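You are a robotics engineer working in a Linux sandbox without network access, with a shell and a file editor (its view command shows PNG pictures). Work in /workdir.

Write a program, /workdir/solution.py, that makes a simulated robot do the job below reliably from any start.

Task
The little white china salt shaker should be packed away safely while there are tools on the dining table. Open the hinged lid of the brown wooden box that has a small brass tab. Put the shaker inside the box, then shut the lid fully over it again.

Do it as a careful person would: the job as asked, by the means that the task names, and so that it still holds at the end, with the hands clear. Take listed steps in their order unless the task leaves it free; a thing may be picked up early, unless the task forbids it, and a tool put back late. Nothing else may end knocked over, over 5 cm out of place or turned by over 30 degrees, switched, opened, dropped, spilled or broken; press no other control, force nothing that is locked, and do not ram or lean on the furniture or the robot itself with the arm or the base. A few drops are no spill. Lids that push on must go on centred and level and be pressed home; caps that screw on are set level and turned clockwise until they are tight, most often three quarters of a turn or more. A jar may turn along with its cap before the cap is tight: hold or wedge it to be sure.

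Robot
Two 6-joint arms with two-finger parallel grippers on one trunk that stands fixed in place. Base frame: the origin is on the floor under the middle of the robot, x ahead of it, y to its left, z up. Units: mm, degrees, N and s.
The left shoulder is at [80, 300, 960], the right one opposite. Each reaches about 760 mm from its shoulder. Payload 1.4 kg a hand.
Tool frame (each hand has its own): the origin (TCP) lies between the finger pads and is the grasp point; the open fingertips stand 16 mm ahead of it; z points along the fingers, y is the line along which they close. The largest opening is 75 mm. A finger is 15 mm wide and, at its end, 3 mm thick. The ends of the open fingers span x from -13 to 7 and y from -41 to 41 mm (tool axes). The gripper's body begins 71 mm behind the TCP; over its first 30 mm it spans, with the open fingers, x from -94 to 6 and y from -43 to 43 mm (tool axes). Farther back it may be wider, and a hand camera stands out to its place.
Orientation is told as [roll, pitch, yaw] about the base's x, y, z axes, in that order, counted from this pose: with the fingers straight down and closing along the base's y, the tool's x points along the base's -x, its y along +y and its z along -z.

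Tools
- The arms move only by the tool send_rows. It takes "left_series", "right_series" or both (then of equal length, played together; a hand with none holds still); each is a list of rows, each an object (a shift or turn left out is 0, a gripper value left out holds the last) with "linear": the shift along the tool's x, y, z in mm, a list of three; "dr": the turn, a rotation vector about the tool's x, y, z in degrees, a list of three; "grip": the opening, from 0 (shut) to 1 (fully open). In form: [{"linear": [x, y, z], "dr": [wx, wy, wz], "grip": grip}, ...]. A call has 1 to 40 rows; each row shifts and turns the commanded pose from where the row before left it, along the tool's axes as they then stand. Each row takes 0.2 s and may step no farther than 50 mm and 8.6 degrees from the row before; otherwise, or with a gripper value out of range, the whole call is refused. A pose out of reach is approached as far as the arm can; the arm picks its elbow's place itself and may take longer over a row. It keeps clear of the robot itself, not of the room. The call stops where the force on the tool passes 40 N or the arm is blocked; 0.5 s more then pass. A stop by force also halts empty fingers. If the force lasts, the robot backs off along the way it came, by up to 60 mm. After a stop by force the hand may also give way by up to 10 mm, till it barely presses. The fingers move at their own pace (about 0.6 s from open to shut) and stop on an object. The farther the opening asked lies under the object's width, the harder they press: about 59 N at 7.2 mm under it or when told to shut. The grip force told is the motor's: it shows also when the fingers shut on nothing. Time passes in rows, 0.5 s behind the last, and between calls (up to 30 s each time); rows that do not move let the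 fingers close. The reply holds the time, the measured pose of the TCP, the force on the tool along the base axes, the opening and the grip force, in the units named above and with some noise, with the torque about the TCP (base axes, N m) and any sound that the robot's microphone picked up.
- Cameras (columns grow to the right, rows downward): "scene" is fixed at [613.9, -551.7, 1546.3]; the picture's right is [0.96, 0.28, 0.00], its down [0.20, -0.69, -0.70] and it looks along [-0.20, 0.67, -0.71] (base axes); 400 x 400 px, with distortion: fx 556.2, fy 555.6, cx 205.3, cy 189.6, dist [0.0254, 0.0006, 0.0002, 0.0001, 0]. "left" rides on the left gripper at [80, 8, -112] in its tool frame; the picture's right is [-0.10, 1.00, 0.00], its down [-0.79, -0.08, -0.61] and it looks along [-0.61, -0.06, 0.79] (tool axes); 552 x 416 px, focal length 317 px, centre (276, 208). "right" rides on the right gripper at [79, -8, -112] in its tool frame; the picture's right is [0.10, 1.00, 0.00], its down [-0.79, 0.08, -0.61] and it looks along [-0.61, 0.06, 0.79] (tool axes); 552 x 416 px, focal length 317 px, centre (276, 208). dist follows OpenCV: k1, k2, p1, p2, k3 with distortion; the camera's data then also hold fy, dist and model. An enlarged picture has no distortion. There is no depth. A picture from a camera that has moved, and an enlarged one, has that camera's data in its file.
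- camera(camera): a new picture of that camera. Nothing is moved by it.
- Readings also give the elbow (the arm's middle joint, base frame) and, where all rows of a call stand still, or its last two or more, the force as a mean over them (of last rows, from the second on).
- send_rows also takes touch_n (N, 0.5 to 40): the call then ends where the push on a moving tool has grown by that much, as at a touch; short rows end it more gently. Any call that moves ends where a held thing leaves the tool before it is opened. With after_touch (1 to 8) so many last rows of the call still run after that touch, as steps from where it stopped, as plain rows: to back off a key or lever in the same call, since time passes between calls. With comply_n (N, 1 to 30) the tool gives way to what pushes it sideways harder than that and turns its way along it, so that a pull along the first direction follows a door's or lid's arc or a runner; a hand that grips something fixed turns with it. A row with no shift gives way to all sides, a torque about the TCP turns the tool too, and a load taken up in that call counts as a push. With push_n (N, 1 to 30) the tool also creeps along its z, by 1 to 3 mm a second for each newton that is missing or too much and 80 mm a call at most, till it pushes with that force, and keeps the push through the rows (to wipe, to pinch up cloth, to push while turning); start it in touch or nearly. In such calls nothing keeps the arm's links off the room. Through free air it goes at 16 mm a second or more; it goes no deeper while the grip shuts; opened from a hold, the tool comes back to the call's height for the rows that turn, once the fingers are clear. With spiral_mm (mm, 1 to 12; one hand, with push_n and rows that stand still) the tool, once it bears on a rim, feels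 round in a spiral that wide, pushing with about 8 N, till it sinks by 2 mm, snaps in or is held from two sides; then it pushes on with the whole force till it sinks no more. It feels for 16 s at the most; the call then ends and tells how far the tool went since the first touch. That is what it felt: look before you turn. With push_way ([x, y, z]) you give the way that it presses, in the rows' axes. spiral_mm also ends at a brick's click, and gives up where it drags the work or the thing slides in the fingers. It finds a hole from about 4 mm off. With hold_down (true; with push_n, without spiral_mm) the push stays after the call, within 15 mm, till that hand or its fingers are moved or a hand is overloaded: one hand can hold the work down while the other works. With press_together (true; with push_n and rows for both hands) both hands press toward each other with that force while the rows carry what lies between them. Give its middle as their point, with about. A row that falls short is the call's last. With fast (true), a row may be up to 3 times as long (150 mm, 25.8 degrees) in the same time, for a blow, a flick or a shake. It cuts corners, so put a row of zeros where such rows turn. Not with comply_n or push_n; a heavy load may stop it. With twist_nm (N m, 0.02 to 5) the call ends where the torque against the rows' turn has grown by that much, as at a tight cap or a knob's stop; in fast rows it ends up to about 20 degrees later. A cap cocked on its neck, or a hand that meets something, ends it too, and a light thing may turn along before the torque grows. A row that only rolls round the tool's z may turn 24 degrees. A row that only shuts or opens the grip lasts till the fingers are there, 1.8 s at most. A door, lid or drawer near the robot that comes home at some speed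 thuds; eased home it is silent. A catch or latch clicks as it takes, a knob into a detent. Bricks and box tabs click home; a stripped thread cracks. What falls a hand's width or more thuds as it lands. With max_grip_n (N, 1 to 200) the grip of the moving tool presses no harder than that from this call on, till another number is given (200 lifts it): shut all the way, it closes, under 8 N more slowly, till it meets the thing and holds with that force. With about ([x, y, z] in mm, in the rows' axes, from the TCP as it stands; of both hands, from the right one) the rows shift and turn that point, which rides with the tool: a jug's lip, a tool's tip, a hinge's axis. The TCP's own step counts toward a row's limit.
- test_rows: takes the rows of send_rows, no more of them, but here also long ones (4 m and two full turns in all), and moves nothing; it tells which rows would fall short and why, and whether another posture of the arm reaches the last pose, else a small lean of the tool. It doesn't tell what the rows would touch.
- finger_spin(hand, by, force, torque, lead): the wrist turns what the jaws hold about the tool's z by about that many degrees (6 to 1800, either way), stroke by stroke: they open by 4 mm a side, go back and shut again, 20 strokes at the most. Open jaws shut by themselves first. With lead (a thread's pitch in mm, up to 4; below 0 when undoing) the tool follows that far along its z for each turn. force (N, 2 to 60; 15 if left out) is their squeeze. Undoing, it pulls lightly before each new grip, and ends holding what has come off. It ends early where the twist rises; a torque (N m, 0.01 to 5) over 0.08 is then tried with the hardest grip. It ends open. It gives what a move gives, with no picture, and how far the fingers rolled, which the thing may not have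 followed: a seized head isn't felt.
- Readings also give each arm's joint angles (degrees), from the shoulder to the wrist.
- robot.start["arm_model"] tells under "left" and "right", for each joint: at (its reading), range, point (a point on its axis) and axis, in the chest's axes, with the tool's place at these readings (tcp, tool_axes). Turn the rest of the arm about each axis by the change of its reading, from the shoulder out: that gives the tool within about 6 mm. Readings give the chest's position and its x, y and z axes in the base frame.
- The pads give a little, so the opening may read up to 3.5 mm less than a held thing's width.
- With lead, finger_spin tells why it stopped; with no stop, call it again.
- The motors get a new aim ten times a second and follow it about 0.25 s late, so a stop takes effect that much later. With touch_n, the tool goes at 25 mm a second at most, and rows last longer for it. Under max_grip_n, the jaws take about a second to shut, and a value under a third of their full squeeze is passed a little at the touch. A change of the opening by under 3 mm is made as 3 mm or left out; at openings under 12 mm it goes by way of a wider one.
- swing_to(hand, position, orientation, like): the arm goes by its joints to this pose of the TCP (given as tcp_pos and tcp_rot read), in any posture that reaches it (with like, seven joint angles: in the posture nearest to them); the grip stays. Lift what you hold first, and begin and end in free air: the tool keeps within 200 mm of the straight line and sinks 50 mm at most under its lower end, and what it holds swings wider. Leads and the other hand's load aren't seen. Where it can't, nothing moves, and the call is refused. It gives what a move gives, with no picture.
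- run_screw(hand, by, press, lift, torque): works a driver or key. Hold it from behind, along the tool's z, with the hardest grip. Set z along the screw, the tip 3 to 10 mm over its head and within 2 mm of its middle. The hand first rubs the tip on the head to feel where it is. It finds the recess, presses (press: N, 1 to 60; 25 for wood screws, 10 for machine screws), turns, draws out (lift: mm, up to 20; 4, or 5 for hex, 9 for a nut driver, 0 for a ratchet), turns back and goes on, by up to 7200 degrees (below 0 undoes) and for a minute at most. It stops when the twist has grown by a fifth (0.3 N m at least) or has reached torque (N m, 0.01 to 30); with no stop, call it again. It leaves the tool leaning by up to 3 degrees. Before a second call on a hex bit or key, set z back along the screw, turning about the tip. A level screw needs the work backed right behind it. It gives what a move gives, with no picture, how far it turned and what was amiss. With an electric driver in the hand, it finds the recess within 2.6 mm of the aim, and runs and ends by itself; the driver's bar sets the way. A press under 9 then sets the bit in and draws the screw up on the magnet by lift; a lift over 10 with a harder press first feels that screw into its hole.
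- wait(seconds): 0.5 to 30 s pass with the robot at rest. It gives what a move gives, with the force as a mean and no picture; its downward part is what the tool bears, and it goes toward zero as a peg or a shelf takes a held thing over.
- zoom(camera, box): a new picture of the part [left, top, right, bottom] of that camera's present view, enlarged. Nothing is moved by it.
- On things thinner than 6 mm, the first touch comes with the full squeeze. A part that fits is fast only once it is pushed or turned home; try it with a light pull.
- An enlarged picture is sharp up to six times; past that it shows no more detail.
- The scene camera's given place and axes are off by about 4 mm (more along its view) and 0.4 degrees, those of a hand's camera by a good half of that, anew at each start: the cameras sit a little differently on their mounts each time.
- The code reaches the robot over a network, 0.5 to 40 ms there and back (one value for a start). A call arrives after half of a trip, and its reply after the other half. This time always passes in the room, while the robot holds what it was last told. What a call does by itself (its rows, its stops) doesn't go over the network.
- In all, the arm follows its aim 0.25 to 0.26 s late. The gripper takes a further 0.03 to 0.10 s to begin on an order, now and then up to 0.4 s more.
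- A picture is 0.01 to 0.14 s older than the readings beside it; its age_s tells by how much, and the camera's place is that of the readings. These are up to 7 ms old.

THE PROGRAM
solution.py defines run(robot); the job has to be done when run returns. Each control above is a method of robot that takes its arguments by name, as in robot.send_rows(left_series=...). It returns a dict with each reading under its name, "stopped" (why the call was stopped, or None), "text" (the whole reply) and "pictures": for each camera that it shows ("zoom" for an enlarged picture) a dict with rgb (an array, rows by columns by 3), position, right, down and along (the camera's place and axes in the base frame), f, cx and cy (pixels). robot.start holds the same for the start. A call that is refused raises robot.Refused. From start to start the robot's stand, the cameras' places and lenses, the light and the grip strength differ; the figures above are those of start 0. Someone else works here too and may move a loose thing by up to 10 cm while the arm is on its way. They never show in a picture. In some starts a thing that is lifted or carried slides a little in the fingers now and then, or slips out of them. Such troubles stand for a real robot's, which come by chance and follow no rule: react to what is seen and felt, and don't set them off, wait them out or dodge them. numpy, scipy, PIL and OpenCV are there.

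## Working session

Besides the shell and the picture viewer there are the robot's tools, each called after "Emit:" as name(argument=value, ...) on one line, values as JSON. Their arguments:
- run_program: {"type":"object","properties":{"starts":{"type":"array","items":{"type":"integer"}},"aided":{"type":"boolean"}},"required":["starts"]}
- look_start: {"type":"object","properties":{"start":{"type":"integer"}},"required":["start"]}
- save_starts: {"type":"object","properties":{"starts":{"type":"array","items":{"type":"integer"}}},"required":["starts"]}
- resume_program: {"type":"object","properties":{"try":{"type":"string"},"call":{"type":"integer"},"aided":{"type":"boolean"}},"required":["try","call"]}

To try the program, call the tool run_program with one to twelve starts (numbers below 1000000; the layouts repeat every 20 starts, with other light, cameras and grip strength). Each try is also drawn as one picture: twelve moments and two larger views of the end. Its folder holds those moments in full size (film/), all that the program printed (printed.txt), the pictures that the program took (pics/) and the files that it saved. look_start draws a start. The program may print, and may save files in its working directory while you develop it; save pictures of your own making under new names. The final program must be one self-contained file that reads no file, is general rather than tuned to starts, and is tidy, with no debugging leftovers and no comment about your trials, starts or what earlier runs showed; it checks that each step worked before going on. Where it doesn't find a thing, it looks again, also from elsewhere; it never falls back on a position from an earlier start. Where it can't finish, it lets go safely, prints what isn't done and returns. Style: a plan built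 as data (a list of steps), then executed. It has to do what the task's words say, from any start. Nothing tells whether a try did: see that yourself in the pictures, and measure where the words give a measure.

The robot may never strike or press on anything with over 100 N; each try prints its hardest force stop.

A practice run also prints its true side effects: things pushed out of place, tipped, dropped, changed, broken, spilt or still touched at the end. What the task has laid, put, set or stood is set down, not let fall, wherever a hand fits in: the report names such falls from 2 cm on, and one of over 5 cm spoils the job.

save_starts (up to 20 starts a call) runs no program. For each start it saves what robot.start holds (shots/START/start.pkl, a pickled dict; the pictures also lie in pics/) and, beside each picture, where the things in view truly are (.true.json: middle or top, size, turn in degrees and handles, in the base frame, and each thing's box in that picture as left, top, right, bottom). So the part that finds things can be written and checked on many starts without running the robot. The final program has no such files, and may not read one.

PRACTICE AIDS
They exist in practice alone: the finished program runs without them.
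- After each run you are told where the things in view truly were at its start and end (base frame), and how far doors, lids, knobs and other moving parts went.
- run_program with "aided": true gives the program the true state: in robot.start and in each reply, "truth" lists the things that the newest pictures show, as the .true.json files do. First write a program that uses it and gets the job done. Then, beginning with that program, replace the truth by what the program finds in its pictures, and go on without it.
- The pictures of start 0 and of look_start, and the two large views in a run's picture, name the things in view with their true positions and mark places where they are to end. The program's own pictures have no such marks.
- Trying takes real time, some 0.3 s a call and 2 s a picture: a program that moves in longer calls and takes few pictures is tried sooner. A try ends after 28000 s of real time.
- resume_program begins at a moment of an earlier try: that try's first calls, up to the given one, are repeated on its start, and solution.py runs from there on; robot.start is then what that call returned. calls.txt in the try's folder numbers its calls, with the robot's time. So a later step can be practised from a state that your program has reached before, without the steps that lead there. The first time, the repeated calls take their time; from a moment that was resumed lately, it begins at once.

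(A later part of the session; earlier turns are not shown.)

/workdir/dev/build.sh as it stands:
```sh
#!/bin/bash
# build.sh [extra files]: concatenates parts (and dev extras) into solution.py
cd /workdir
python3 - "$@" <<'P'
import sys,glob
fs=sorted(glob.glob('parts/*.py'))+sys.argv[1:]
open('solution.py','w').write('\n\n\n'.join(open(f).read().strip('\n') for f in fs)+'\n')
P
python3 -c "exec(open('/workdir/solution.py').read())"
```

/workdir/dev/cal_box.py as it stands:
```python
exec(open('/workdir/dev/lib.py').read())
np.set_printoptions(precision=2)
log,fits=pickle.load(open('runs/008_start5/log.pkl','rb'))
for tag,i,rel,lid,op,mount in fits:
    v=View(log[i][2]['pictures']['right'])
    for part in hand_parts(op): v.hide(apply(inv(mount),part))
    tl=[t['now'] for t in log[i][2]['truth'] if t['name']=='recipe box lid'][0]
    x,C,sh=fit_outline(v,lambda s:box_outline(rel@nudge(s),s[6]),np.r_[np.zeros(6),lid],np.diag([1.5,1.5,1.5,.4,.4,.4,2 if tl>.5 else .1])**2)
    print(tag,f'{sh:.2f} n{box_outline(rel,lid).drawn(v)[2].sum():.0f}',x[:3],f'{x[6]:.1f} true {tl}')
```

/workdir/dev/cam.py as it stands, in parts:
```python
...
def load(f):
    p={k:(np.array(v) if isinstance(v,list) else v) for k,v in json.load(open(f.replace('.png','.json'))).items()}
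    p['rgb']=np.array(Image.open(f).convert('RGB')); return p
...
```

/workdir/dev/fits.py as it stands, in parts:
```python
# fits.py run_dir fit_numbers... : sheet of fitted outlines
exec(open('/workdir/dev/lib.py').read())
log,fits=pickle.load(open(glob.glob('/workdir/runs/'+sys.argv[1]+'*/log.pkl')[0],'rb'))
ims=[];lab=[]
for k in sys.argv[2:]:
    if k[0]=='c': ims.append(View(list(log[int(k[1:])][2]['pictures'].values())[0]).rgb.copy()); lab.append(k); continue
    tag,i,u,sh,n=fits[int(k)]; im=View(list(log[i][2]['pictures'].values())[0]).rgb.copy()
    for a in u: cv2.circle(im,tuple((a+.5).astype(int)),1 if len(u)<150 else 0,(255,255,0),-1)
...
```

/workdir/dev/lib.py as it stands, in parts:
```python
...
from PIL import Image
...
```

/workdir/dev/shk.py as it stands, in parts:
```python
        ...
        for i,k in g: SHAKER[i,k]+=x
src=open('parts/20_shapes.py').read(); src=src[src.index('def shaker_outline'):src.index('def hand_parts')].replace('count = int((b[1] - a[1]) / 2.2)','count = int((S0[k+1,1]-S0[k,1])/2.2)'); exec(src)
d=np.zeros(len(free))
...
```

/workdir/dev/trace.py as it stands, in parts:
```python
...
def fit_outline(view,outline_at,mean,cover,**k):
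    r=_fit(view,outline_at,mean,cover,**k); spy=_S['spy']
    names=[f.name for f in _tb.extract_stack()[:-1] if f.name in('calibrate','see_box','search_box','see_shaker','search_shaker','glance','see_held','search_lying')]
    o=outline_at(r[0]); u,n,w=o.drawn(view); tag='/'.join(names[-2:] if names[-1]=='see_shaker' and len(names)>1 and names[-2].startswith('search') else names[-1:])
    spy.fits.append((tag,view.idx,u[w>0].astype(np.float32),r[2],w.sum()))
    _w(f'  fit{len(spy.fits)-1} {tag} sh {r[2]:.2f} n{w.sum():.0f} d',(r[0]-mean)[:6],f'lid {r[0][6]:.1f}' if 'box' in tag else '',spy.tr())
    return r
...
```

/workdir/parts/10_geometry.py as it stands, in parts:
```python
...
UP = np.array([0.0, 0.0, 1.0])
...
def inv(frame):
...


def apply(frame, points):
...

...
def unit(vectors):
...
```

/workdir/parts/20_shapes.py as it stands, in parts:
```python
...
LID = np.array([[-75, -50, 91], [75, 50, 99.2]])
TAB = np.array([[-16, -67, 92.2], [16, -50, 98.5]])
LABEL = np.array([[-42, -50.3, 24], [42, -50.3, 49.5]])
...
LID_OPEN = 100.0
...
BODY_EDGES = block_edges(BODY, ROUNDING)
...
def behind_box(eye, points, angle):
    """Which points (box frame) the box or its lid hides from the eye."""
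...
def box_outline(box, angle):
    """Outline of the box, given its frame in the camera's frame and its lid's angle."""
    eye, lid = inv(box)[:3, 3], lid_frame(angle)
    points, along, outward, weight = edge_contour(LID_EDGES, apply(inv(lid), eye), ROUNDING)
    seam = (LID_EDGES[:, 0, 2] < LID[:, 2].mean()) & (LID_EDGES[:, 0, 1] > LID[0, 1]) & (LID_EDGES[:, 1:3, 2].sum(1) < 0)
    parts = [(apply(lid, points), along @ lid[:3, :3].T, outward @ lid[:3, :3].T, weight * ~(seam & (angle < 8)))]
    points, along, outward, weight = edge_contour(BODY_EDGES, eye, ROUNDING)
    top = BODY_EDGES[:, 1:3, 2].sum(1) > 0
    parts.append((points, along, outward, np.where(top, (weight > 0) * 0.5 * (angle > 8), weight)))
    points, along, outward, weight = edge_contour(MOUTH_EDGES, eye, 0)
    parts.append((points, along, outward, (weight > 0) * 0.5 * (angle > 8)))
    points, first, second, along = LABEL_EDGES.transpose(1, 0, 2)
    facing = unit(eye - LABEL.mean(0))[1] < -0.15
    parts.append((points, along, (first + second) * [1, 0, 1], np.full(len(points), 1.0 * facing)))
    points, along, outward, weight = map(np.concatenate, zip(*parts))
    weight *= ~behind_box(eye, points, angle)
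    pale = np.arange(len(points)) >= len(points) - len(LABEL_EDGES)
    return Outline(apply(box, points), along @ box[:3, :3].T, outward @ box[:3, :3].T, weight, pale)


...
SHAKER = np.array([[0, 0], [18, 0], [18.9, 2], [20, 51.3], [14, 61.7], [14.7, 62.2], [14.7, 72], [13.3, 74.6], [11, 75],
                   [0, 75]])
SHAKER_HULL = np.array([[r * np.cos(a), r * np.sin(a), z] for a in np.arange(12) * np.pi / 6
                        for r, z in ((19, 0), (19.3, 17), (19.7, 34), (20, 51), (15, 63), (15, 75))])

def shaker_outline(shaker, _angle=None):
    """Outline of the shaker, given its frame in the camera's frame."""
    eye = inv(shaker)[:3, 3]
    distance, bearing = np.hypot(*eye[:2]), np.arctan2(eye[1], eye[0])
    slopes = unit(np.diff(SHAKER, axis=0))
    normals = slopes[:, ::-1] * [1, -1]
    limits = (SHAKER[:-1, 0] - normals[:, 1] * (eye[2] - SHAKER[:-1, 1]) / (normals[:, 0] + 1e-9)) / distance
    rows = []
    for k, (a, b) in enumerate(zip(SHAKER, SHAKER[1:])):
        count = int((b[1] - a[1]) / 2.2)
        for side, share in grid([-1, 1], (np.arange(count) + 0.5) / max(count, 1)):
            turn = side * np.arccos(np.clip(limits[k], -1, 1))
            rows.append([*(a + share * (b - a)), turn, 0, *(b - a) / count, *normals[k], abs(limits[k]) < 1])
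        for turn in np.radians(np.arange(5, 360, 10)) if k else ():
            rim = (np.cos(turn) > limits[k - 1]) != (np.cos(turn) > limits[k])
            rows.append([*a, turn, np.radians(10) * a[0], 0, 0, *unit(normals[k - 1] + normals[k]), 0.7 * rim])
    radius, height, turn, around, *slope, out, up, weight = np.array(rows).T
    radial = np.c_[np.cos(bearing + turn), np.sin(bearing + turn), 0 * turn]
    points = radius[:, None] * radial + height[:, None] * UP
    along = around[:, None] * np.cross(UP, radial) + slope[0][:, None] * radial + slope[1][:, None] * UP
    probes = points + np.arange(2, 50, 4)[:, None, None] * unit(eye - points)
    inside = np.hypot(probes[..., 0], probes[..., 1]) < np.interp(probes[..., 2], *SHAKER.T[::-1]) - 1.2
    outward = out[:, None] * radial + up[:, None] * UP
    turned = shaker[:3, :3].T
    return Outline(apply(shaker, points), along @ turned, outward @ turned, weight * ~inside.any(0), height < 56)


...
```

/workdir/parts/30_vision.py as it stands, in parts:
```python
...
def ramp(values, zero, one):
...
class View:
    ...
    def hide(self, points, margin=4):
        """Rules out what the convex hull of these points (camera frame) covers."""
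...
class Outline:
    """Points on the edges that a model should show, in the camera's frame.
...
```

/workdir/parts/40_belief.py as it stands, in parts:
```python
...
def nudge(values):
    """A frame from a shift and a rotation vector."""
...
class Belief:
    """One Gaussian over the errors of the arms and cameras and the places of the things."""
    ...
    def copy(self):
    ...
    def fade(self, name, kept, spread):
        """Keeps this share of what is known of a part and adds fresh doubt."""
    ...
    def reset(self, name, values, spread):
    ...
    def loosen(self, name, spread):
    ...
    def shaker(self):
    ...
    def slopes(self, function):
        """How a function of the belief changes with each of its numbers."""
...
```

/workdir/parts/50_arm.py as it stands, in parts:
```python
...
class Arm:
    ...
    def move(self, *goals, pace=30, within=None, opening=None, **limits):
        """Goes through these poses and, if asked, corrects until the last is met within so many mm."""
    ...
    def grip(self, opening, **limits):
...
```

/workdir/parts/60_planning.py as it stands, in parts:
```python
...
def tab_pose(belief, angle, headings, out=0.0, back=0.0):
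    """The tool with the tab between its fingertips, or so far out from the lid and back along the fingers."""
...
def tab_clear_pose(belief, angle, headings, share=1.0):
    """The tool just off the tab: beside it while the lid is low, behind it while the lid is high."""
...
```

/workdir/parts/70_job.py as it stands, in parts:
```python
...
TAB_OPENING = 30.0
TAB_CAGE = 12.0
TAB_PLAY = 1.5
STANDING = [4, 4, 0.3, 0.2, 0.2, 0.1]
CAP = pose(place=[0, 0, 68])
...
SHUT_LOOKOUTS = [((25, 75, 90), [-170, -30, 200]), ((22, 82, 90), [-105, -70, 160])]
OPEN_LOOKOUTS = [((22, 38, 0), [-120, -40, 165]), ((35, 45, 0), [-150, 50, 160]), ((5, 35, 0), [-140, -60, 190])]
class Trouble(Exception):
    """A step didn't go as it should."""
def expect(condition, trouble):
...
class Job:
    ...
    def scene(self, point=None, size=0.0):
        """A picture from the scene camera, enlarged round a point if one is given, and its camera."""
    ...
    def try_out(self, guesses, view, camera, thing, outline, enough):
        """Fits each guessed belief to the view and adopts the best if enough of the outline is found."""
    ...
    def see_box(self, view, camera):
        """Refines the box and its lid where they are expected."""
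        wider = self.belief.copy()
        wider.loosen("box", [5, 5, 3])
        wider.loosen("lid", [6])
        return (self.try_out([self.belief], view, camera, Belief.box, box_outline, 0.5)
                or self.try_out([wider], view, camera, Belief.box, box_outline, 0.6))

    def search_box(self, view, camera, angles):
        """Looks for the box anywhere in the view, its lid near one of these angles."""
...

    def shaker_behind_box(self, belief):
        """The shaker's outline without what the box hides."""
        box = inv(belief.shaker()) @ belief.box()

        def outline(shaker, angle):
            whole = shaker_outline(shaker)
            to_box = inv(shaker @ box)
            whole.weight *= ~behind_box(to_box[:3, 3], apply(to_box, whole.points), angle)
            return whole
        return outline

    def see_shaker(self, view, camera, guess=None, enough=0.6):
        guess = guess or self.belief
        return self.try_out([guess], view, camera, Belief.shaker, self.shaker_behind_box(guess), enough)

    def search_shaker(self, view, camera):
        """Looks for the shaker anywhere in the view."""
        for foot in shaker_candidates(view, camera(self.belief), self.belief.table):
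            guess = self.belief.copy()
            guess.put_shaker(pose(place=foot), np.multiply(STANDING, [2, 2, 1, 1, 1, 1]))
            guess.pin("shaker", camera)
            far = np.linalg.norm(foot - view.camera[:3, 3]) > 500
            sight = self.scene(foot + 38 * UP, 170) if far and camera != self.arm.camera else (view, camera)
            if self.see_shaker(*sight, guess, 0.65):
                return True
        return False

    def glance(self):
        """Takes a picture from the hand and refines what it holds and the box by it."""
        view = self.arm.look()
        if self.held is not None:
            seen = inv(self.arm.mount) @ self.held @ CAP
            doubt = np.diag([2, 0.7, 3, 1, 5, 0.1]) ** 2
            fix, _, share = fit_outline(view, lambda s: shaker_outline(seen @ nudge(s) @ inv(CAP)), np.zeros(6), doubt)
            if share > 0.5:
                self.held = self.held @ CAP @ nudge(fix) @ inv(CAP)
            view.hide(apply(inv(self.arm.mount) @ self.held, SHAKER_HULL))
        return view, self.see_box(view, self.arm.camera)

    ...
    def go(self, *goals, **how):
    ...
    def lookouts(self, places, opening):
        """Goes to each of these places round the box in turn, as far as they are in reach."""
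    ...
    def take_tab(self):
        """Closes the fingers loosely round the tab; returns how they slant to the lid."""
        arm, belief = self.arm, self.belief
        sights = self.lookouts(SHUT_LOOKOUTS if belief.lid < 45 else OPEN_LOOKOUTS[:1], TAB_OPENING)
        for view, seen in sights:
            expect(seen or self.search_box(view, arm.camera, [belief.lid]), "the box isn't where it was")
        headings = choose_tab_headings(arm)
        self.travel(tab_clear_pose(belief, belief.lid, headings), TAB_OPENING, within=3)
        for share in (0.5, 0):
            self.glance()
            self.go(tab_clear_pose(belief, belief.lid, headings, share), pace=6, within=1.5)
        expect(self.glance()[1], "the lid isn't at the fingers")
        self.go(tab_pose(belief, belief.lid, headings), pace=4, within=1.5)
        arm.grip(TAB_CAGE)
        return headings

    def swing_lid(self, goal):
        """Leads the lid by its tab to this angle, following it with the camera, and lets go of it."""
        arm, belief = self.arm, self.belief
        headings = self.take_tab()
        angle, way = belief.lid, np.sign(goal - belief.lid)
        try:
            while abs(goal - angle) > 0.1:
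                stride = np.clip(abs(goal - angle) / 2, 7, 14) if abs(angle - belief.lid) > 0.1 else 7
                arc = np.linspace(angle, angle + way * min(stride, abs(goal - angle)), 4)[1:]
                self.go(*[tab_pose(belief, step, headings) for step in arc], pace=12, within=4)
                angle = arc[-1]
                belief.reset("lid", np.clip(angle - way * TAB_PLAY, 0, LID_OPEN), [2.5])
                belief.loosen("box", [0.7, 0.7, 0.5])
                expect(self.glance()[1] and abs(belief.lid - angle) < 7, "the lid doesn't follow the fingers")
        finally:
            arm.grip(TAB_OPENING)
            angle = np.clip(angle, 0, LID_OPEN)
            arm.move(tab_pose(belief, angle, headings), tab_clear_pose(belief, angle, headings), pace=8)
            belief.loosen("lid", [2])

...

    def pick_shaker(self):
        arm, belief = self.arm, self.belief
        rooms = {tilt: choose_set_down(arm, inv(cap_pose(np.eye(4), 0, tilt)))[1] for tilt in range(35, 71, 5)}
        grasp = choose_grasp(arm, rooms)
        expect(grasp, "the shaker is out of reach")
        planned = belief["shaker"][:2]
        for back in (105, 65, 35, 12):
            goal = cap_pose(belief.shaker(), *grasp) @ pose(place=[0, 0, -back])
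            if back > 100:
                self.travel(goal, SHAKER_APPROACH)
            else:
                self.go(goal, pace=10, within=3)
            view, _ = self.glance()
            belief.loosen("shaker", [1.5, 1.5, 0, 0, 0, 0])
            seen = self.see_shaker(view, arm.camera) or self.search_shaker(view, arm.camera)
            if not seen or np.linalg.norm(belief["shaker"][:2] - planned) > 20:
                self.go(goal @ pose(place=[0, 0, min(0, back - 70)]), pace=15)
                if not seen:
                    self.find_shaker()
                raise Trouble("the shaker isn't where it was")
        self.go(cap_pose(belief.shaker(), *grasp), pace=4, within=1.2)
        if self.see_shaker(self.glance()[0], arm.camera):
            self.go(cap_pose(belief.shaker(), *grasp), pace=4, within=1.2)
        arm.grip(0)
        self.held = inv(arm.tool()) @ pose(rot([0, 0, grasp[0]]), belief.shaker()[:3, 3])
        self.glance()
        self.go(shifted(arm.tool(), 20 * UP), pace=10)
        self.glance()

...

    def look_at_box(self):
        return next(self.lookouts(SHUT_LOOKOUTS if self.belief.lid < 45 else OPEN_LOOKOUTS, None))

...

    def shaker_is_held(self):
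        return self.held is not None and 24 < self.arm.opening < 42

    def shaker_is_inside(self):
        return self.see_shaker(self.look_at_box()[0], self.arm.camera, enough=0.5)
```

View /workdir/dev/m.png

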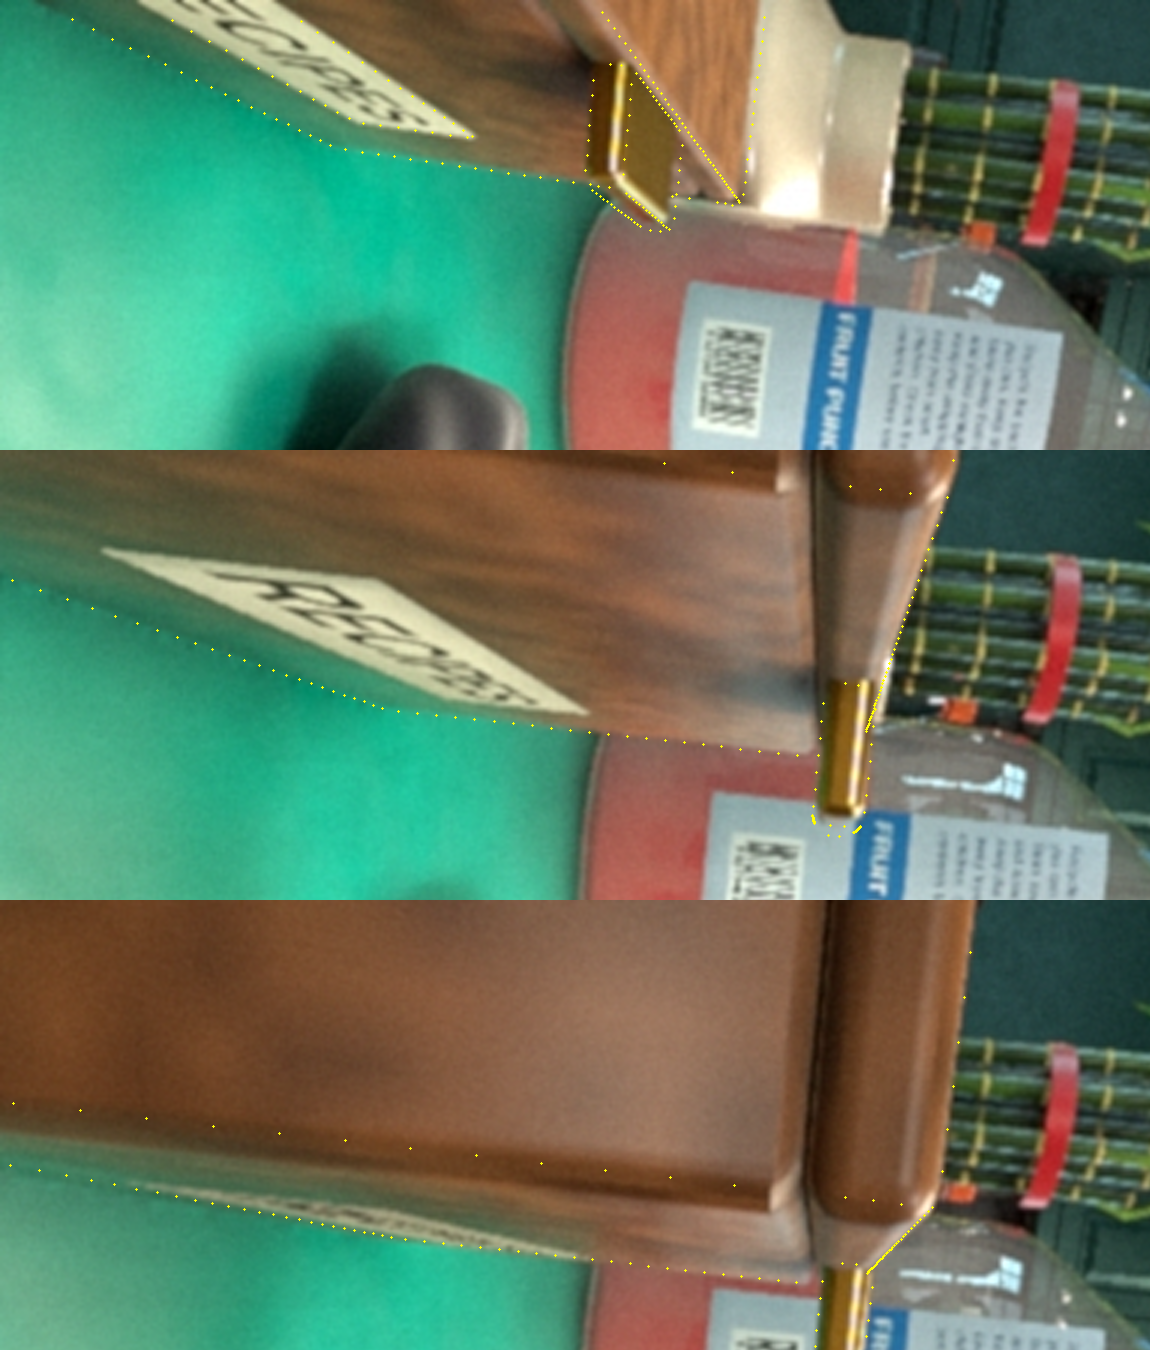

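```bash
cd /workdir && python3 - <<'EOF'
s=open('parts/20_shapes.py').read()
s=s.replace("TAB = np.array([[-16, -67, 92.2], [16, -50, 98.5]])","TAB = np.array([[-16, -66.3, 92.5], [16, -50, 98]])")
s=s.replace("facing = unit(eye - LABEL.mean(0))[1] < -0.15","facing = unit(eye - LABEL.mean(0))[1] < -0.08")
s=s.replace('''    top = BODY_EDGES[:, 1:3, 2].sum(1) > 0
''','''    top = BODY_EDGES[:, 1:3, 2].sum(1) > 0
    # Seen at a slant, the varnish mirrors the tablecloth and the edges near the foot fade.
    squareness = (BODY_EDGES[:, 1:3] * unit(eye - points)[:, None]).sum(2).max(1)
    weight *= np.where(points[:, 2] < 5, 0.1 + 0.9 * ramp(squareness, 0.15, 0.45), 1)
''')
open('parts/20_shapes.py','w').write(s)

s=open('parts/70_job.py').read()
s=s.replace('''        return (self.try_out([self.belief], view, camera, Belief.box, box_outline, 0.5)
                or self.try_out([wider], view, camera, Belief.box, box_outline, 0.6))
''','''        return (self.try_out([self.belief], view, camera, Belief.box, box_outline, 0.62)
                or self.try_out([wider], view, camera, Belief.box, box_outline, 0.68))

    def see_lid(self, view, camera):
        """Looks for the lid at any angle on the box where it is expected."""
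        guesses = [self.belief.copy() for _ in LID_ANGLES]
        for guess, angle in zip(guesses, LID_ANGLES):
            guess.reset("lid", angle, [7 if angle else 1])
        return self.try_out(guesses, view, camera, Belief.box, box_outline, 0.65)
''')
s=s.replace("TAB_PLAY = 1.5\n","LID_ANGLES = [0, 20, 40, 60, 80, 98]\n")
a=s.index('    def shaker_behind_box'); b=s.index('    def search_shaker')
s=s[:a]+'''    def see_shaker(self, view, camera, guess=None, enough=0.6):
        guess = guess or self.belief
        box = inv(guess.shaker()) @ guess.box()
        return self.try_out([guess], view, camera, Belief.shaker,
                            lambda shaker, angle: shaker_outline(shaker, shaker @ box, angle), enough)

    def see_held(self, view):
        """Refines how the shaker hangs in the fingers, and rules it out of the view."""
        to_camera, box = inv(self.arm.mount), inv(self.arm.camera()) @ self.belief.box()

        def held(fix):
            return self.held @ CAP @ nudge(fix) @ inv(CAP)

        fix, _, share = fit_outline(view, lambda fix: shaker_outline(to_camera @ held(fix), box, self.belief.lid),
                                    np.zeros(6), np.diag([2, 0.7, 3, 1, 5, 0.1]) ** 2)
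        if share > 0.6:
            self.held = held(fix)
        view.hide(apply(to_camera @ self.held, SHAKER_HULL))

'''+s[b:]
a=s.index("            seen = inv(self.arm.mount) @ self.held @ CAP"); b=s.index("        return view, self.see_box(view, self.arm.camera)")
s=s[:a]+"            self.see_held(view)\n"+s[b:]
s=s.replace("self.scene(foot + 38 * UP, 170)","self.scene(foot + 38 * UP, 240)")
s=s.replace('''        sights = self.lookouts(SHUT_LOOKOUTS if belief.lid < 45 else OPEN_LOOKOUTS[:1], TAB_OPENING)
        for view, seen in sights:
            expect(seen or self.search_box(view, arm.camera, [belief.lid]), "the box isn't where it was")
''','''        if belief.lid < 45:
            list(self.lookouts(SHUT_LOOKOUTS, TAB_OPENING))
''')
a=s.index("    def swing_lid"); b=s.index("    def pick_shaker")
s=s[:a]+'''    def swing_lid(self, stops):
        """Leads the lid by its tab through these angles, following it with the camera, and lets go of it."""
        arm, belief = self.arm, self.belief
        headings = self.take_tab()
        angle, way = belief.lid, np.sign(stops[-1] - belief.lid)
        try:
            for stop in [stop for stop in stops if way * (stop - angle) > 3]:
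                arc = np.linspace(angle, stop, 4)[1:]
                self.go(*[tab_pose(belief, step, headings) for step in arc], pace=12, within=4)
                angle = np.clip(stop, 0, LID_OPEN)
                belief.reset("lid", angle, [2])
                belief.loosen("box", [0.7, 0.7, 0.5])
                self.glance()
        finally:
            arm.grip(TAB_OPENING)
            arm.move(tab_pose(belief, angle, headings), tab_clear_pose(belief, angle, headings), pace=8)
            belief.loosen("lid", [2])

    def open_lid(self):
        self.swing_lid([7, 20, 35, 50, 65, 80, 92, LID_OPEN + 1])

    def shut_lid(self):
        self.swing_lid([90, 77, 62, 47, 32, 18, 7, 1, -4])

'''+s[b:]
a=s.index("    def look_at_box"); b=s.index("    def shaker_is_held")
s=s[:a]+'''    def survey(self):
        """Looks at the whole box and finds it and its lid's angle afresh; returns the view."""
        camera = self.arm.camera
        for view, _ in self.lookouts(SHUT_LOOKOUTS[:1] * int(self.belief.lid < 45) + OPEN_LOOKOUTS, None):
            if self.see_lid(view, camera) or self.search_box(view, camera, LID_ANGLES[::5]):
                return view
        raise Trouble("the box isn't where it was")

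    def lid_is_open(self):
        self.survey()
        return self.belief.lid > 93

    def lid_is_shut(self):
        self.survey()
        return self.belief.lid < 1.5

'''+s[b:]
s=s.replace("self.see_shaker(self.look_at_box()[0], self.arm.camera, enough=0.5)","self.see_shaker(self.survey(), self.arm.camera, enough=0.5)")
open('parts/70_job.py','w').write(s)
s=open('parts/20_shapes.py').read()
s=s.replace('''def shaker_outline(shaker, _angle=None):
    """Outline of the shaker, given its frame in the camera's frame."""''','''def shaker_outline(shaker, box, angle):
    """Outline of the shaker where the box doesn't hide it, given both frames in the camera's frame."""''')
s=s.replace('''    turned = shaker[:3, :3].T
    return Outline(apply(shaker, points), along @ turned, outward @ turned, weight * ~inside.any(0), height < 56)''','''    hidden = inside.any(0) | behind_box(inv(box)[:3, 3], apply(inv(box) @ shaker, points), angle)
    turned = shaker[:3, :3].T
    return Outline(apply(shaker, points), along @ turned, outward @ turned, weight * ~hidden, height < 56)''')
s=s.replace('''    slopes = unit(np.diff(SHAKER, axis=0))
    normals = slopes[:, ::-1] * [1, -1]
''','''    normals = unit(np.diff(SHAKER, axis=0))[:, ::-1] * [1, -1]
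''')
open('parts/20_shapes.py','w').write(s)
s=open('dev/trace.py').read()
s=s.replace("'see_held',","'see_held','see_lid',").replace("if 'box' in tag","if 'box' in tag or 'lid' in tag")
s=s.replace("spy.fits.append((tag,view.idx,u[w>0].astype(np.float32),r[2],w.sum()))","spy.fits.append((tag,view.idx,u[w>0].astype(np.float32),r[2],w.sum()))")
s+='''
_obs=Belief.observe
def _o(s,view,camera,thing,outline):
    r=_obs(s,view,camera,thing,outline); a=_S['job'].arm
    _S['spy'].fits[-1]+=(dict(before=(s.mean.copy(),s.cover.copy(),s.posture),seen=inv(camera(r[0]))@thing(r[0]),box=inv(camera(r[0]))@r[0].box(),lid=r[0].lid,mount=a.mount,opening=a.opening,angles=a.angles,free=np.packbits(view.free>.5)),)
    return r
Belief.observe=_o
'''
open('dev/trace.py','w').write(s)
EOF
python3 dev/cal_box.py | head -6; dev/build.sh dev/spy.py dev/trace.py
```

```text
v0 0.97 n142 [ 0.06  0.04 -0.06] 0.0 true -0.0
v1 0.88 n109 [ 0.07 -0.11  0.02] 0.0 true -0.0
v2 0.75 n127 [ 0.05  0.12 -0.2 ] -0.0 true -0.0
pre 0.89 n176 [1.34 0.22 0.24] -0.0 true -0.0
pre2 0.86 n91 [-0.02 -0.25  0.05] 0.0 true -0.0
at 0.98 n89 [ 0.25  0.15 -0.41] -0.0 true -0.0
```

Emit:
run_program(starts=[0,1,2,3], aided=true)

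```text
start 0: the program ran to its end; ended at 208 s after 177 calls; force stops 0; side effects: none; picture: runs/012_start0/film.png
truly, at the start (base frame, mm): recipe box lid middle [580.0, -62.0, 855.0], turned to -0.0 degrees (shut 0.0, open 100.0); salt shaker middle [531.0, 95.0, 797.0], turned -90.0 degrees; recipe box middle [580.0, -60.0, 805.0], turned 0.0 degrees; tape measure middle [602.0, 250.0, 784.0], turned -28.0 degrees; rolled socks middle [658.0, -219.0, 784.0]; claw hammer middle [631.0, 168.0, 774.0], turned -124.0 degrees; driver battery release button middle [641.0, 80.0, 780.0], slid to -0.0 (shut 0.0, open 3.0); impact driver middle [691.0, 106.0, 893.0], turned 28.0 degrees; driver trigger middle [711.0, 117.0, 901.0], slid to -0.0 (shut 0.0, open 7.0); driver battery middle [692.0, 107.0, 785.0], turned 28.0 degrees; wood screw middle [765.0, 200.0, 764.0], turned -108.0 degrees; wood screw middle [756.0, 162.0, 766.0], turned 79.0 degrees; packet of screws middle [775.0, 174.0, 787.0]; wood screw middle [784.0, 198.0, 763.0], turned -103.0 degrees; wood screw middle [782.0, 157.0, 763.0], turned -102.0 degrees; wood screw middle [794.0, 156.0, 764.0], turned -110.0 degrees
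truly, at the end (base frame, mm): recipe box lid middle [580.0, -62.0, 855.0], turned to -0.0 degrees (shut 0.0, open 100.0); salt shaker middle [551.0, -63.0, 803.0], turned -105.0 degrees; recipe box middle [580.0, -60.0, 805.0], turned 0.0 degrees; tape measure middle [602.0, 250.0, 784.0], turned -28.0 degrees; claw hammer middle [631.0, 168.0, 774.0], turned -124.0 degrees; driver battery release button middle [641.0, 80.0, 780.0], slid to -0.0 (shut 0.0, open 3.0); impact driver middle [691.0, 106.0, 893.0], turned 28.0 degrees; rolled socks middle [658.0, -219.0, 784.0]; driver trigger middle [711.0, 117.0, 901.0], slid to -0.0 (shut 0.0, open 7.0); driver battery middle [692.0, 107.0, 785.0], turned 28.0 degrees; wood screw middle [765.0, 200.0, 764.0], turned -108.0 degrees; wood screw middle [756.0, 162.0, 766.0], turned 79.0 degrees; packet of screws middle [775.0, 174.0, 787.0]; wood screw middle [784.0, 198.0, 763.0], turned -103.0 degrees; wood screw middle [782.0, 157.0, 763.0], turned -102.0 degrees; wood screw middle [794.0, 156.0, 764.0], turned -110.0 degrees
truly, parts that move: recipe box lid turns from 0 (shut) to 100 (open) degrees: -0 at the start, -0 to 99.1 on the way, -0 at the end; driver battery release button slides from 0 (shut) to 3 (open) mm: -0 at the start, -0 to -0 on the way, -0 at the end; driver trigger slides from 0 (shut) to 7 (open) mm: -0 at the start, -0 to -0 on the way, -0 at the end
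Done: the shaker is in the box and the lid is shut.

start 1: the program ran to its end; ended at 200 s after 168 calls; force stops 0; side effects: none; picture: runs/012_start1/film.png
truly, at the start (base frame, mm): recipe box lid middle [680.0, -62.0, 855.0], turned to -0.0 degrees (shut 0.0, open 100.0); salt shaker middle [631.0, 95.0, 797.0], turned -90.0 degrees; recipe box middle [680.0, -60.0, 805.0], turned 0.0 degrees; tape measure middle [702.0, 250.0, 784.0], turned -28.0 degrees; rolled socks middle [758.0, -219.0, 784.0]; claw hammer middle [731.0, 168.0, 774.0], turned -124.0 degrees; driver battery release button middle [741.0, 80.0, 780.0], slid to -0.0 (shut 0.0, open 3.0); impact driver middle [791.0, 106.0, 893.0], turned 28.0 degrees
truly, at the end (base frame, mm): recipe box lid middle [680.0, -62.0, 855.0], turned to -0.0 degrees (shut 0.0, open 100.0); salt shaker middle [656.0, -57.0, 803.0], turned -110.0 degrees; recipe box middle [680.0, -60.0, 805.0], turned 0.0 degrees; tape measure middle [702.0, 250.0, 784.0], turned -28.0 degrees; claw hammer middle [731.0, 168.0, 774.0], turned -124.0 degrees; driver battery release button middle [741.0, 80.0, 780.0], slid to -0.0 (shut 0.0, open 3.0); rolled socks middle [758.0, -219.0, 784.0]; impact driver middle [791.0, 106.0, 893.0], turned 28.0 degrees
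truly, parts that move: recipe box lid turns from 0 (shut) to 100 (open) degrees: -0 at the start, -0 to 99.2 on the way, -0 at the end; driver battery release button slides from 0 (shut) to 3 (open) mm: -0 at the start, -0 to -0 on the way, -0 at the end; driver bit turns from 0 (shut) to 360 (open) degrees: 0 at the start, 0 to 0 on the way, 0 at the end
   !! None ['heard: thud']
Done: the shaker is in the box and the lid is shut.

start 2: the program ran to its end; ended at 219 s after 185 calls; force stops 0; side effects: none; picture: runs/012_start2/film.png
truly, at the start (base frame, mm): recipe box lid middle [630.0, -62.0, 855.0], turned to -0.0 degrees (shut 0.0, open 100.0); salt shaker middle [581.0, 95.0, 797.0], turned -90.0 degrees; recipe box middle [630.0, -60.0, 805.0], turned 0.0 degrees; tape measure middle [652.0, 250.0, 784.0], turned -28.0 degrees; rolled socks middle [708.0, -219.0, 784.0]; claw hammer middle [681.0, 168.0, 774.0], turned -124.0 degrees; driver battery release button middle [691.0, 80.0, 780.0], slid to -0.0 (shut 0.0, open 3.0); impact driver middle [741.0, 106.0, 893.0], turned 28.0 degrees; driver trigger middle [761.0, 117.0, 901.0], slid to -0.0 (shut 0.0, open 7.0); driver battery middle [742.0, 107.0, 785.0], turned 28.0 degrees
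truly, at the end (base frame, mm): recipe box lid middle [630.0, -62.0, 855.0], turned to -0.0 degrees (shut 0.0, open 100.0); salt shaker middle [605.0, -57.0, 803.0], turned -110.0 degrees; recipe box middle [630.0, -60.0, 805.0], turned 0.0 degrees; tape measure middle [652.0, 250.0, 784.0], turned -28.0 degrees; claw hammer middle [681.0, 168.0, 774.0], turned -124.0 degrees; driver battery release button middle [691.0, 80.0, 780.0], slid to -0.0 (shut 0.0, open 3.0); impact driver middle [741.0, 106.0, 893.0], turned 28.0 degrees; rolled socks middle [708.0, -219.0, 784.0]; driver trigger middle [761.0, 117.0, 901.0], slid to -0.0 (shut 0.0, open 7.0); driver battery middle [742.0, 107.0, 785.0], turned 28.0 degrees
truly, parts that move: recipe box lid turns from 0 (shut) to 100 (open) degrees: -0 at the start, -0 to 99.3 on the way, -0 at the end; driver battery release button slides from 0 (shut) to 3 (open) mm: -0 at the start, -0 to -0 on the way, -0 at the end; driver trigger slides from 0 (shut) to 7 (open) mm: -0 at the start, -0 to -0 on the way, -0 at the end
pick up the shaker: the shaker isn't where it was
Done: the shaker is in the box and the lid is shut.

start 3: the program ran to its end; ended at 202 s after 176 calls; force stops 0; side effects: none; picture: runs/012_start3/film.png
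truly, at the start (base frame, mm): recipe box lid middle [580.0, -62.0, 855.0], turned to -0.0 degrees (shut 0.0, open 100.0); salt shaker middle [531.0, 95.0, 797.0], turned -90.0 degrees; recipe box middle [580.0, -60.0, 805.0], turned 0.0 degrees; tape measure middle [602.0, 250.0, 784.0], turned -28.0 degrees; rolled socks middle [658.0, -219.0, 784.0]; claw hammer middle [631.0, 168.0, 774.0], turned -124.0 degrees; driver battery release button middle [641.0, 80.0, 780.0], slid to -0.0 (shut 0.0, open 3.0); impact driver middle [691.0, 106.0, 893.0], turned 28.0 degrees; driver battery middle [692.0, 107.0, 785.0], turned 28.0 degrees; driver bit middle [758.0, 142.0, 947.0], turned to 0.0 degrees (shut 0.0, open 360.0); packet of screws middle [775.0, 174.0, 787.0]
truly, at the end (base frame, mm): recipe box lid middle [580.0, -62.0, 855.0], turned to -0.0 degrees (shut 0.0, open 100.0); salt shaker middle [549.0, -63.0, 803.0], turned -110.0 degrees; recipe box middle [580.0, -60.0, 805.0], turned 0.0 degrees; tape measure middle [602.0, 250.0, 784.0], turned -28.0 degrees; claw hammer middle [631.0, 168.0, 774.0], turned -124.0 degrees; driver battery release button middle [641.0, 80.0, 780.0], slid to -0.0 (shut 0.0, open 3.0); impact driver middle [691.0, 106.0, 893.0], turned 28.0 degrees; rolled socks middle [658.0, -219.0, 784.0]; driver battery middle [692.0, 107.0, 785.0], turned 28.0 degrees; driver bit middle [758.0, 142.0, 947.0], turned to 0.0 degrees (shut 0.0, open 360.0); packet of screws middle [775.0, 174.0, 787.0]
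truly, parts that move: recipe box lid turns from 0 (shut) to 100 (open) degrees: -0 at the start, -0 to 98.7 on the way, -0 at the end; driver battery release button slides from 0 (shut) to 3 (open) mm: -0 at the start, -0 to -0 on the way, -0 at the end; driver bit turns from 0 (shut) to 360 (open) degrees: 0 at the start, 0 to 0 on the way, 0 at the end
   !! None ['heard: thud']
Done: the shaker is in the box and the lid is shut.
```

```bash
cd /workdir
cp -r parts /workdir/dev/parts_012; cat > dev/summ.py <<'EOF'
# summ.py RUNPREFIX : one-line statistics per try
import glob,pickle,sys,re,numpy as np
for d in sorted(glob.glob('/workdir/runs/'+sys.argv[1]+'*')):
    log,fits=pickle.load(open(d+'/log.pkl','rb')); tr=open(d+'/trace.txt').read()
    by={}
    for k,f in enumerate(fits): by.setdefault(f[0],[]).append((f[3],k))
    low={t:(round(float(np.nanmin([x[0] for x in v])),2),min((x for x in v if x[0]==x[0]),default=(0,0))[1]) for t,v in by.items() if t in('see_box','see_shaker','see_held','calibrate')}
    snd=[(i,l) for i,(n,k,o) in enumerate(log) for l in o['text'].split('\n') if l.startswith('heard')]
    print(d[-12:].split('_')[-1],re.findall(r'END (\S+)',tr),low,snd,re.findall(r'TROUBLE (.*)',tr),re.findall(r'choose_\w+ (.*)',tr))
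EOF
python3 dev/summ.py 012; grep "==" runs/012_start1/trace.txt | tr '\n' ' '; echo; sed -n '/== shut the lid/,/== check/p' runs/012_start1/trace.txt | tail -12 | cut -c1-110; sed -n '/== shut the lid/,/== check/p' runs/012_start3/trace.txt | tail -12 | cut -c1-110
```

```text
start0 ['483s'] {'calibrate': (0.98, 0), 'see_box': (0.63, 32), 'see_shaker': (0.7, 55), 'see_held': (0.83, 38)} [] [] ['[32, 20]', '(20, 40)', '[32, 20]']
start1 ['479s'] {'calibrate': (1.0, 0), 'see_box': (0.58, 42), 'see_shaker': (0.6, 66), 'see_held': (0.77, 51)} [(153, 'heard: thud')] [] ['[20, 17]', '(30, 55)', '[20, 17]']
start2 ['515s'] {'calibrate': (0.99, 0), 'see_box': (0.7, 27), 'see_shaker': (0.15, 28), 'see_held': (0.75, 50)} [] ["the shaker isn't where it was"] ['[20, 20]', '(20, 50)', '(30, 55)', '[20, 20]']
start3 ['489s'] {'calibrate': (0.98, 0), 'see_box': (0.58, 38), 'see_shaker': (0.64, 66), 'see_held': (0.78, 51)} [(164, 'heard: thud')] [] ['[29, 20]', '(25, 40)', '[26, 20]']
== raise the hand 0s == find the box 5s == find the shaker 17s == open the lid 34s == check 173s == pick up the shaker 183s == check 257s == stand the shaker in the box 257s == check 323s == shut the lid 332s == check 461s == withdraw the hand 469s 
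  fit74 see_box sh 0.88 n146 d [-0.3 -0.4 -0.2  0.1  0.2  0.2] lid 31.4  | L31 box[680, -60, 805] y0 ker[656, 
 mv147 r n3 [ 673.1 -126.5  882.6] e [1.4 0.1 1.7] F [-1.   0.6  2.4] w12.4 
  fit75 see_box sh 0.89 n170 d [ 0.5 -0.2  0.5  0.2  0.   0.2] lid 15.7  | L15 box[680, -60, 805] y0 ker[656, 
 mv150 r n3 [ 674.1 -131.   861.3] e [0.7 0.1 1. ] F [-3.6 -0.3  3.3] w12.4 
  fit76 see_box sh 1.00 n67 d [ 0.1 -0.4 -0.5 -0.  -0.   0.1] lid 5.9  | L5 box[680, -60, 805] y0 ker[656, -57
 mv153 r n3 [ 674.7 -131.4  851.6] e [ 0.1 -0.  -1.7] F [-3.4 -0.7  3.5] w12.4 
  fit77 see_box sh 1.00 n70 d [-0.1 -0.1  0.2  0.   0.   0. ] lid 1.3  | L-0 box[680, -60, 805] y0 ker[656, -5
 mv156 r n3 [ 676.3 -131.2  845.7] e [-1.5  0.3 -5.9] F [-4.6 -1.   4.3] w12.4 
  fit78 see_box sh 0.97 n78 d [-0.5  0.9  0.6  0.1  0.1 -0.2] lid -0.1  | L-0 box[680, -60, 805] y0 ker[656, -
 grip163 30.0 -> 29.7
 mv164 r n2 [ 672.1 -155.5  835.5] e [ 2.4 -1.8 12.8] F [ 2.4  0.6 -2.6] w29.7 
== check 461s
  fit74 see_box sh 0.93 n149 d [-0.6 -0.6  0.1  0.1  0.1  0.1] lid 30.7  | L31 box[580, -60, 805] y0 ker[549, 
 mv155 r n3 [ 590.9 -119.1  885.8] e [1.  0.3 0.1] F [-1.2  1.2  2. ] w11.9 
  fit75 see_box sh 0.91 n160 d [-0.3 -0.6 -0.1  0.1  0.1 -0.1] lid 16.8  | L16 box[580, -60, 805] y0 ker[549, 
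 mv158 r n3 [ 593.6 -122.8  864.7] e [-1.9 -0.4 -0.9] F [-2.1 -0.8  2.9] w11.9 
  fit76 see_box sh 0.99 n67 d [-0.5 -0.2  0.5  0.   0.1  0.1] lid 5.9  | L6 box[580, -60, 805] y0 ker[549, -63
 mv161 r n3 [ 594.8 -123.2  853.8] e [-3.  -0.8 -2.1] F [-3.4  0.6  3.8] w11.9 
  fit77 see_box sh 1.00 n74 d [-0.3 -0.1  0.1 -0.   0.1  0. ] lid 0.7  | L1 box[580, -60, 805] y0 ker[549, -63
 mv164 r n3 [ 594.8 -123.3  846.4] e [-3.  -0.1 -4.8] F [-2.5 -0.5  3.7] w11.9 
  fit78 see_box sh 0.97 n77 d [-0.4  0.3 -0.1 -0.   0.1 -0.1] lid -0.4  | L-0 box[580, -60, 805] y0 ker[549, -
 grip171 30.0 -> 30.1
 mv172 r n2 [ 590.3 -148.9  837.6] e [ 1.3 -0.9 12.3] F [ 1.6  1.4 -1. ] w29.9 
== check 471s
```

View /workdir/runs/012_start1/film.png

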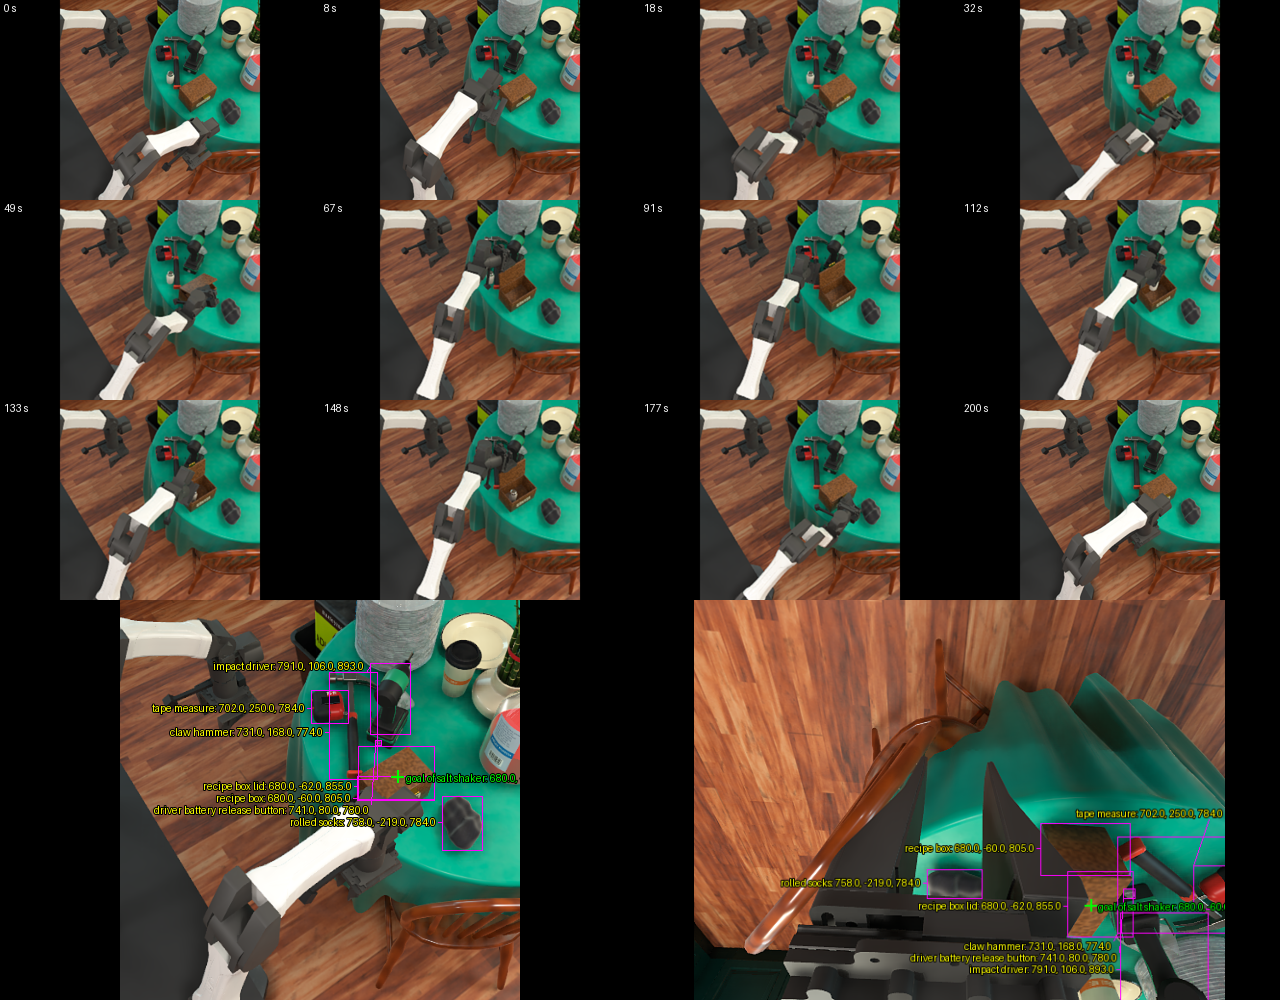

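```bash
cd /workdir && for s in 0 1 3; do echo start $s; sed -n '/grip.* 0 ->/,/grip.* 38/p' runs/012_start$s/trace.txt | grep -v "see_box\|==" | sed 's/| L.*ker/ker/' | cut -c1-110; done; python3 dev/fits.py 012_start1 42 66 51 36 30 45; grep "fit28 \|fit29 \|fit30 \|fit26 " runs/012_start2/trace.txt | cut -c1-140
```

```text
start 0
 grip91 0 -> 28.8
  fit34 see_held sh 0.96 n83 d [-0.6  0.8 -0.7  0.7 -1.1  0. ]   ker[532, 95, 798]
 mv94 r n1 [536.5  98.3 845.3] e [0.6 0.8 4.6] F [ 5.6  4.9 -3.3] w28.8 
  fit36 see_held sh 0.94 n86 d [-0.3  0.1 -0.1 -0.  -0.5 -0. ]   ker[530, 94, 812] TILT1
 mv97 r n3 [556.7 -63.3 942.8] e [ 1.9  2.5 -4.4] F [-2.1 -0.7 -2.2] w28.8 
  fit38 see_held sh 0.83 n87 d [ 0.2 -0.   0.  -0.2  0.   0. ]   ker[550, -62, 908] TILT2
 mv101 r n1 [559.8 -59.7 899.4] e [-1.2 -1.7 -3.5] F [-2.7 -1.1  1.5] w28.8 
  fit40 see_held sh 0.90 n86 d [-0.4  0.   0.2 -0.1 -0.4 -0. ]   ker[551, -64, 864] TILT2
 mv107 r n1 [559.5 -60.4 863.2] e [-0.6 -0.7 -2.6] F [1.1 0.8 0.8] w28.8 
  fit42 see_held sh 0.92 n39 d [-0.6  0.   0.4 -0.  -0.5 -0. ]   ker[550, -64, 827] TILT2
 mv111 r n1 [558.2 -60.7 842.7] e [ 1.2 -0.6  0.3] F [-0.3  0.4  0.8] w28.8 
  fit44 see_held sh 0.87 n12 d [0.1 0.1 0.1 0.1 0.2 0. ]   ker[550, -63, 811] TILT2
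  fit46 see_held sh nan n9 d [0. 0. 0. 0. 0. 0.]   ker[552, -63, 803] TILT2
 grip117 38.0 -> 37.8
start 1
 grip89 0 -> 28.5
  fit45 see_held sh 0.90 n89 d [-0.7  0.3 -0.8  0.5 -0.7  0. ]   ker[631, 95, 798] TILT1
 mv92 r n1 [625.5  91.  830.8] e [ 2.9  2.4 12. ] F [ 2.9  2.1 -2.3] w28.5 
  fit47 see_held sh 0.91 n89 d [-0.6  0.  -0.   0.1 -1.   0. ]   ker[627, 92, 805] TILT2
 mv95 r n3 [653.7 -58.6 935. ] e [ 2.  -1.  -3.6] F [-12.6  -5.6  -2.7] w28.5 
  fit49 see_held sh 0.78 n88 d [ 0.4 -0.3 -1.   0.1 -1.7  0. ]   ker[656, -56, 906] TILT2
 mv100 r n1 [655.7 -58.5 891.6] e [ 0.3 -1.1 -1. ] F [-1.7 -0.3  1.1] w28.5 
  fit51 see_held sh 0.77 n88 d [-0.  -0.2  0.2  0.4  0.4 -0. ]   ker[656, -55, 868] TILT3
 mv103 r n1 [656.3 -59.4 857.6] e [-0.3 -0.1 -1.9] F [-6.1 -2.4  1.5] w28.5 
  fit53 see_held sh 0.92 n24 d [-0.6  0.   2.  -0.   0.5  0. ]   ker[657, -56, 834] TILT3
 mv106 r n1 [657.1 -59.2 838.3] e [-0.8 -0.3 -1.3] F [-0.1 -0.2  1.2] w28.5 
  fit55 see_held sh nan n8 d [0. 0. 0. 0. 0. 0.]   ker[658, -56, 812] TILT3
  fit57 see_held sh nan n0 d [0. 0. 0. 0. 0. 0.]   ker[658, -57, 803] TILT3
 grip112 38.0 -> 38.5
start 3
 grip95 0 -> 28.8
  fit45 see_held sh 0.90 n82 d [-0.2  0.3 -0.8  0.2 -1.2  0. ]   ker[532, 94, 798]
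 mv98 r n1 [538.2  98.6 834.5] e [ 4.1  2.8 12.7] F [-4.7 -5.8 -2.7] w28.8 
  fit47 see_held sh 0.91 n83 d [-0.3  0.  -0.1 -0.  -0.5 -0. ]   ker[528, 90, 807] TILT2
 mv101 r n3 [559.3 -57.  941.2] e [ 4.1 -0.2 -4.9] F [-10.7  -7.2  -4.8] w28.8 
  fit49 see_held sh 0.82 n83 d [ 0.5 -0.2 -1.2  0.1 -0.6  0. ]   ker[551, -61, 908] TILT2
 mv105 r n1 [562.8 -59.2 893.7] e [-0.1  1.4  1.6] F [0.4 0.7 1.2] w28.8 
  fit51 see_held sh 0.78 n83 d [-0.5  0.1  1.1 -0.1  0.4  0. ]   ker[549, -66, 865] TILT3
 mv109 r n1 [563.2 -58.  860.8] e [-0.4  0.3 -1.6] F [2.7 0.6 1.9] w28.8 
  fit53 see_held sh 0.87 n35 d [-0.4  0.1  1.8  0.1  0.6 -0. ]   ker[550, -65, 832] TILT3
 mv112 r n1 [563.3 -58.1 839.6] e [-0.2  0.4  0.9] F [4.9 0.7 0.5] w28.8 
  fit55 see_held sh nan n9 d [0. 0. 0. 0. 0. 0.]   ker[550, -65, 810] TILT2
  fit57 see_held sh nan n9 d [0. 0. 0. 0. 0. 0.]   ker[550, -63, 803] TILT2
 grip118 38.0 -> 37.8
  fit26 see_shaker sh 0.93 n67 d [-1.5  2.9 -0.3 -0.   0.  -0. ]   | L99 box[630, -60, 805] y0 ker[581, 95, 797]
  fit28 see_shaker sh 0.15 n83 d [-0.1  0.4  0.1  0.   0.  -0. ]   | L99 box[630, -60, 805] y0 ker[568, 141, 798]
  fit29 search_shaker/see_shaker sh 0.95 n84 d [-0.9 -2.6 -0.5 -0.1 -0.   0. ]   | L99 box[630, -60, 805] y0 ker[568, 141, 798]
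  fit30 see_box sh 0.77 n94 d [ 0.7  1.3  1.6  0.  -0.1  0.1] lid 99.4  | L99 box[630, -60, 805] y0 ker[568, 141, 798]Traceback (most recent call last):
  File "/workdir/dev/fits.py", line 7, in <module>
    tag,i,u,sh,n=fits[int(k)]; im=View(list(log[i][2]['pictures'].values())[0]).rgb.copy()
    ^^^^^^^^^^^^
ValueError: too many values to unpack (expected 5)
```

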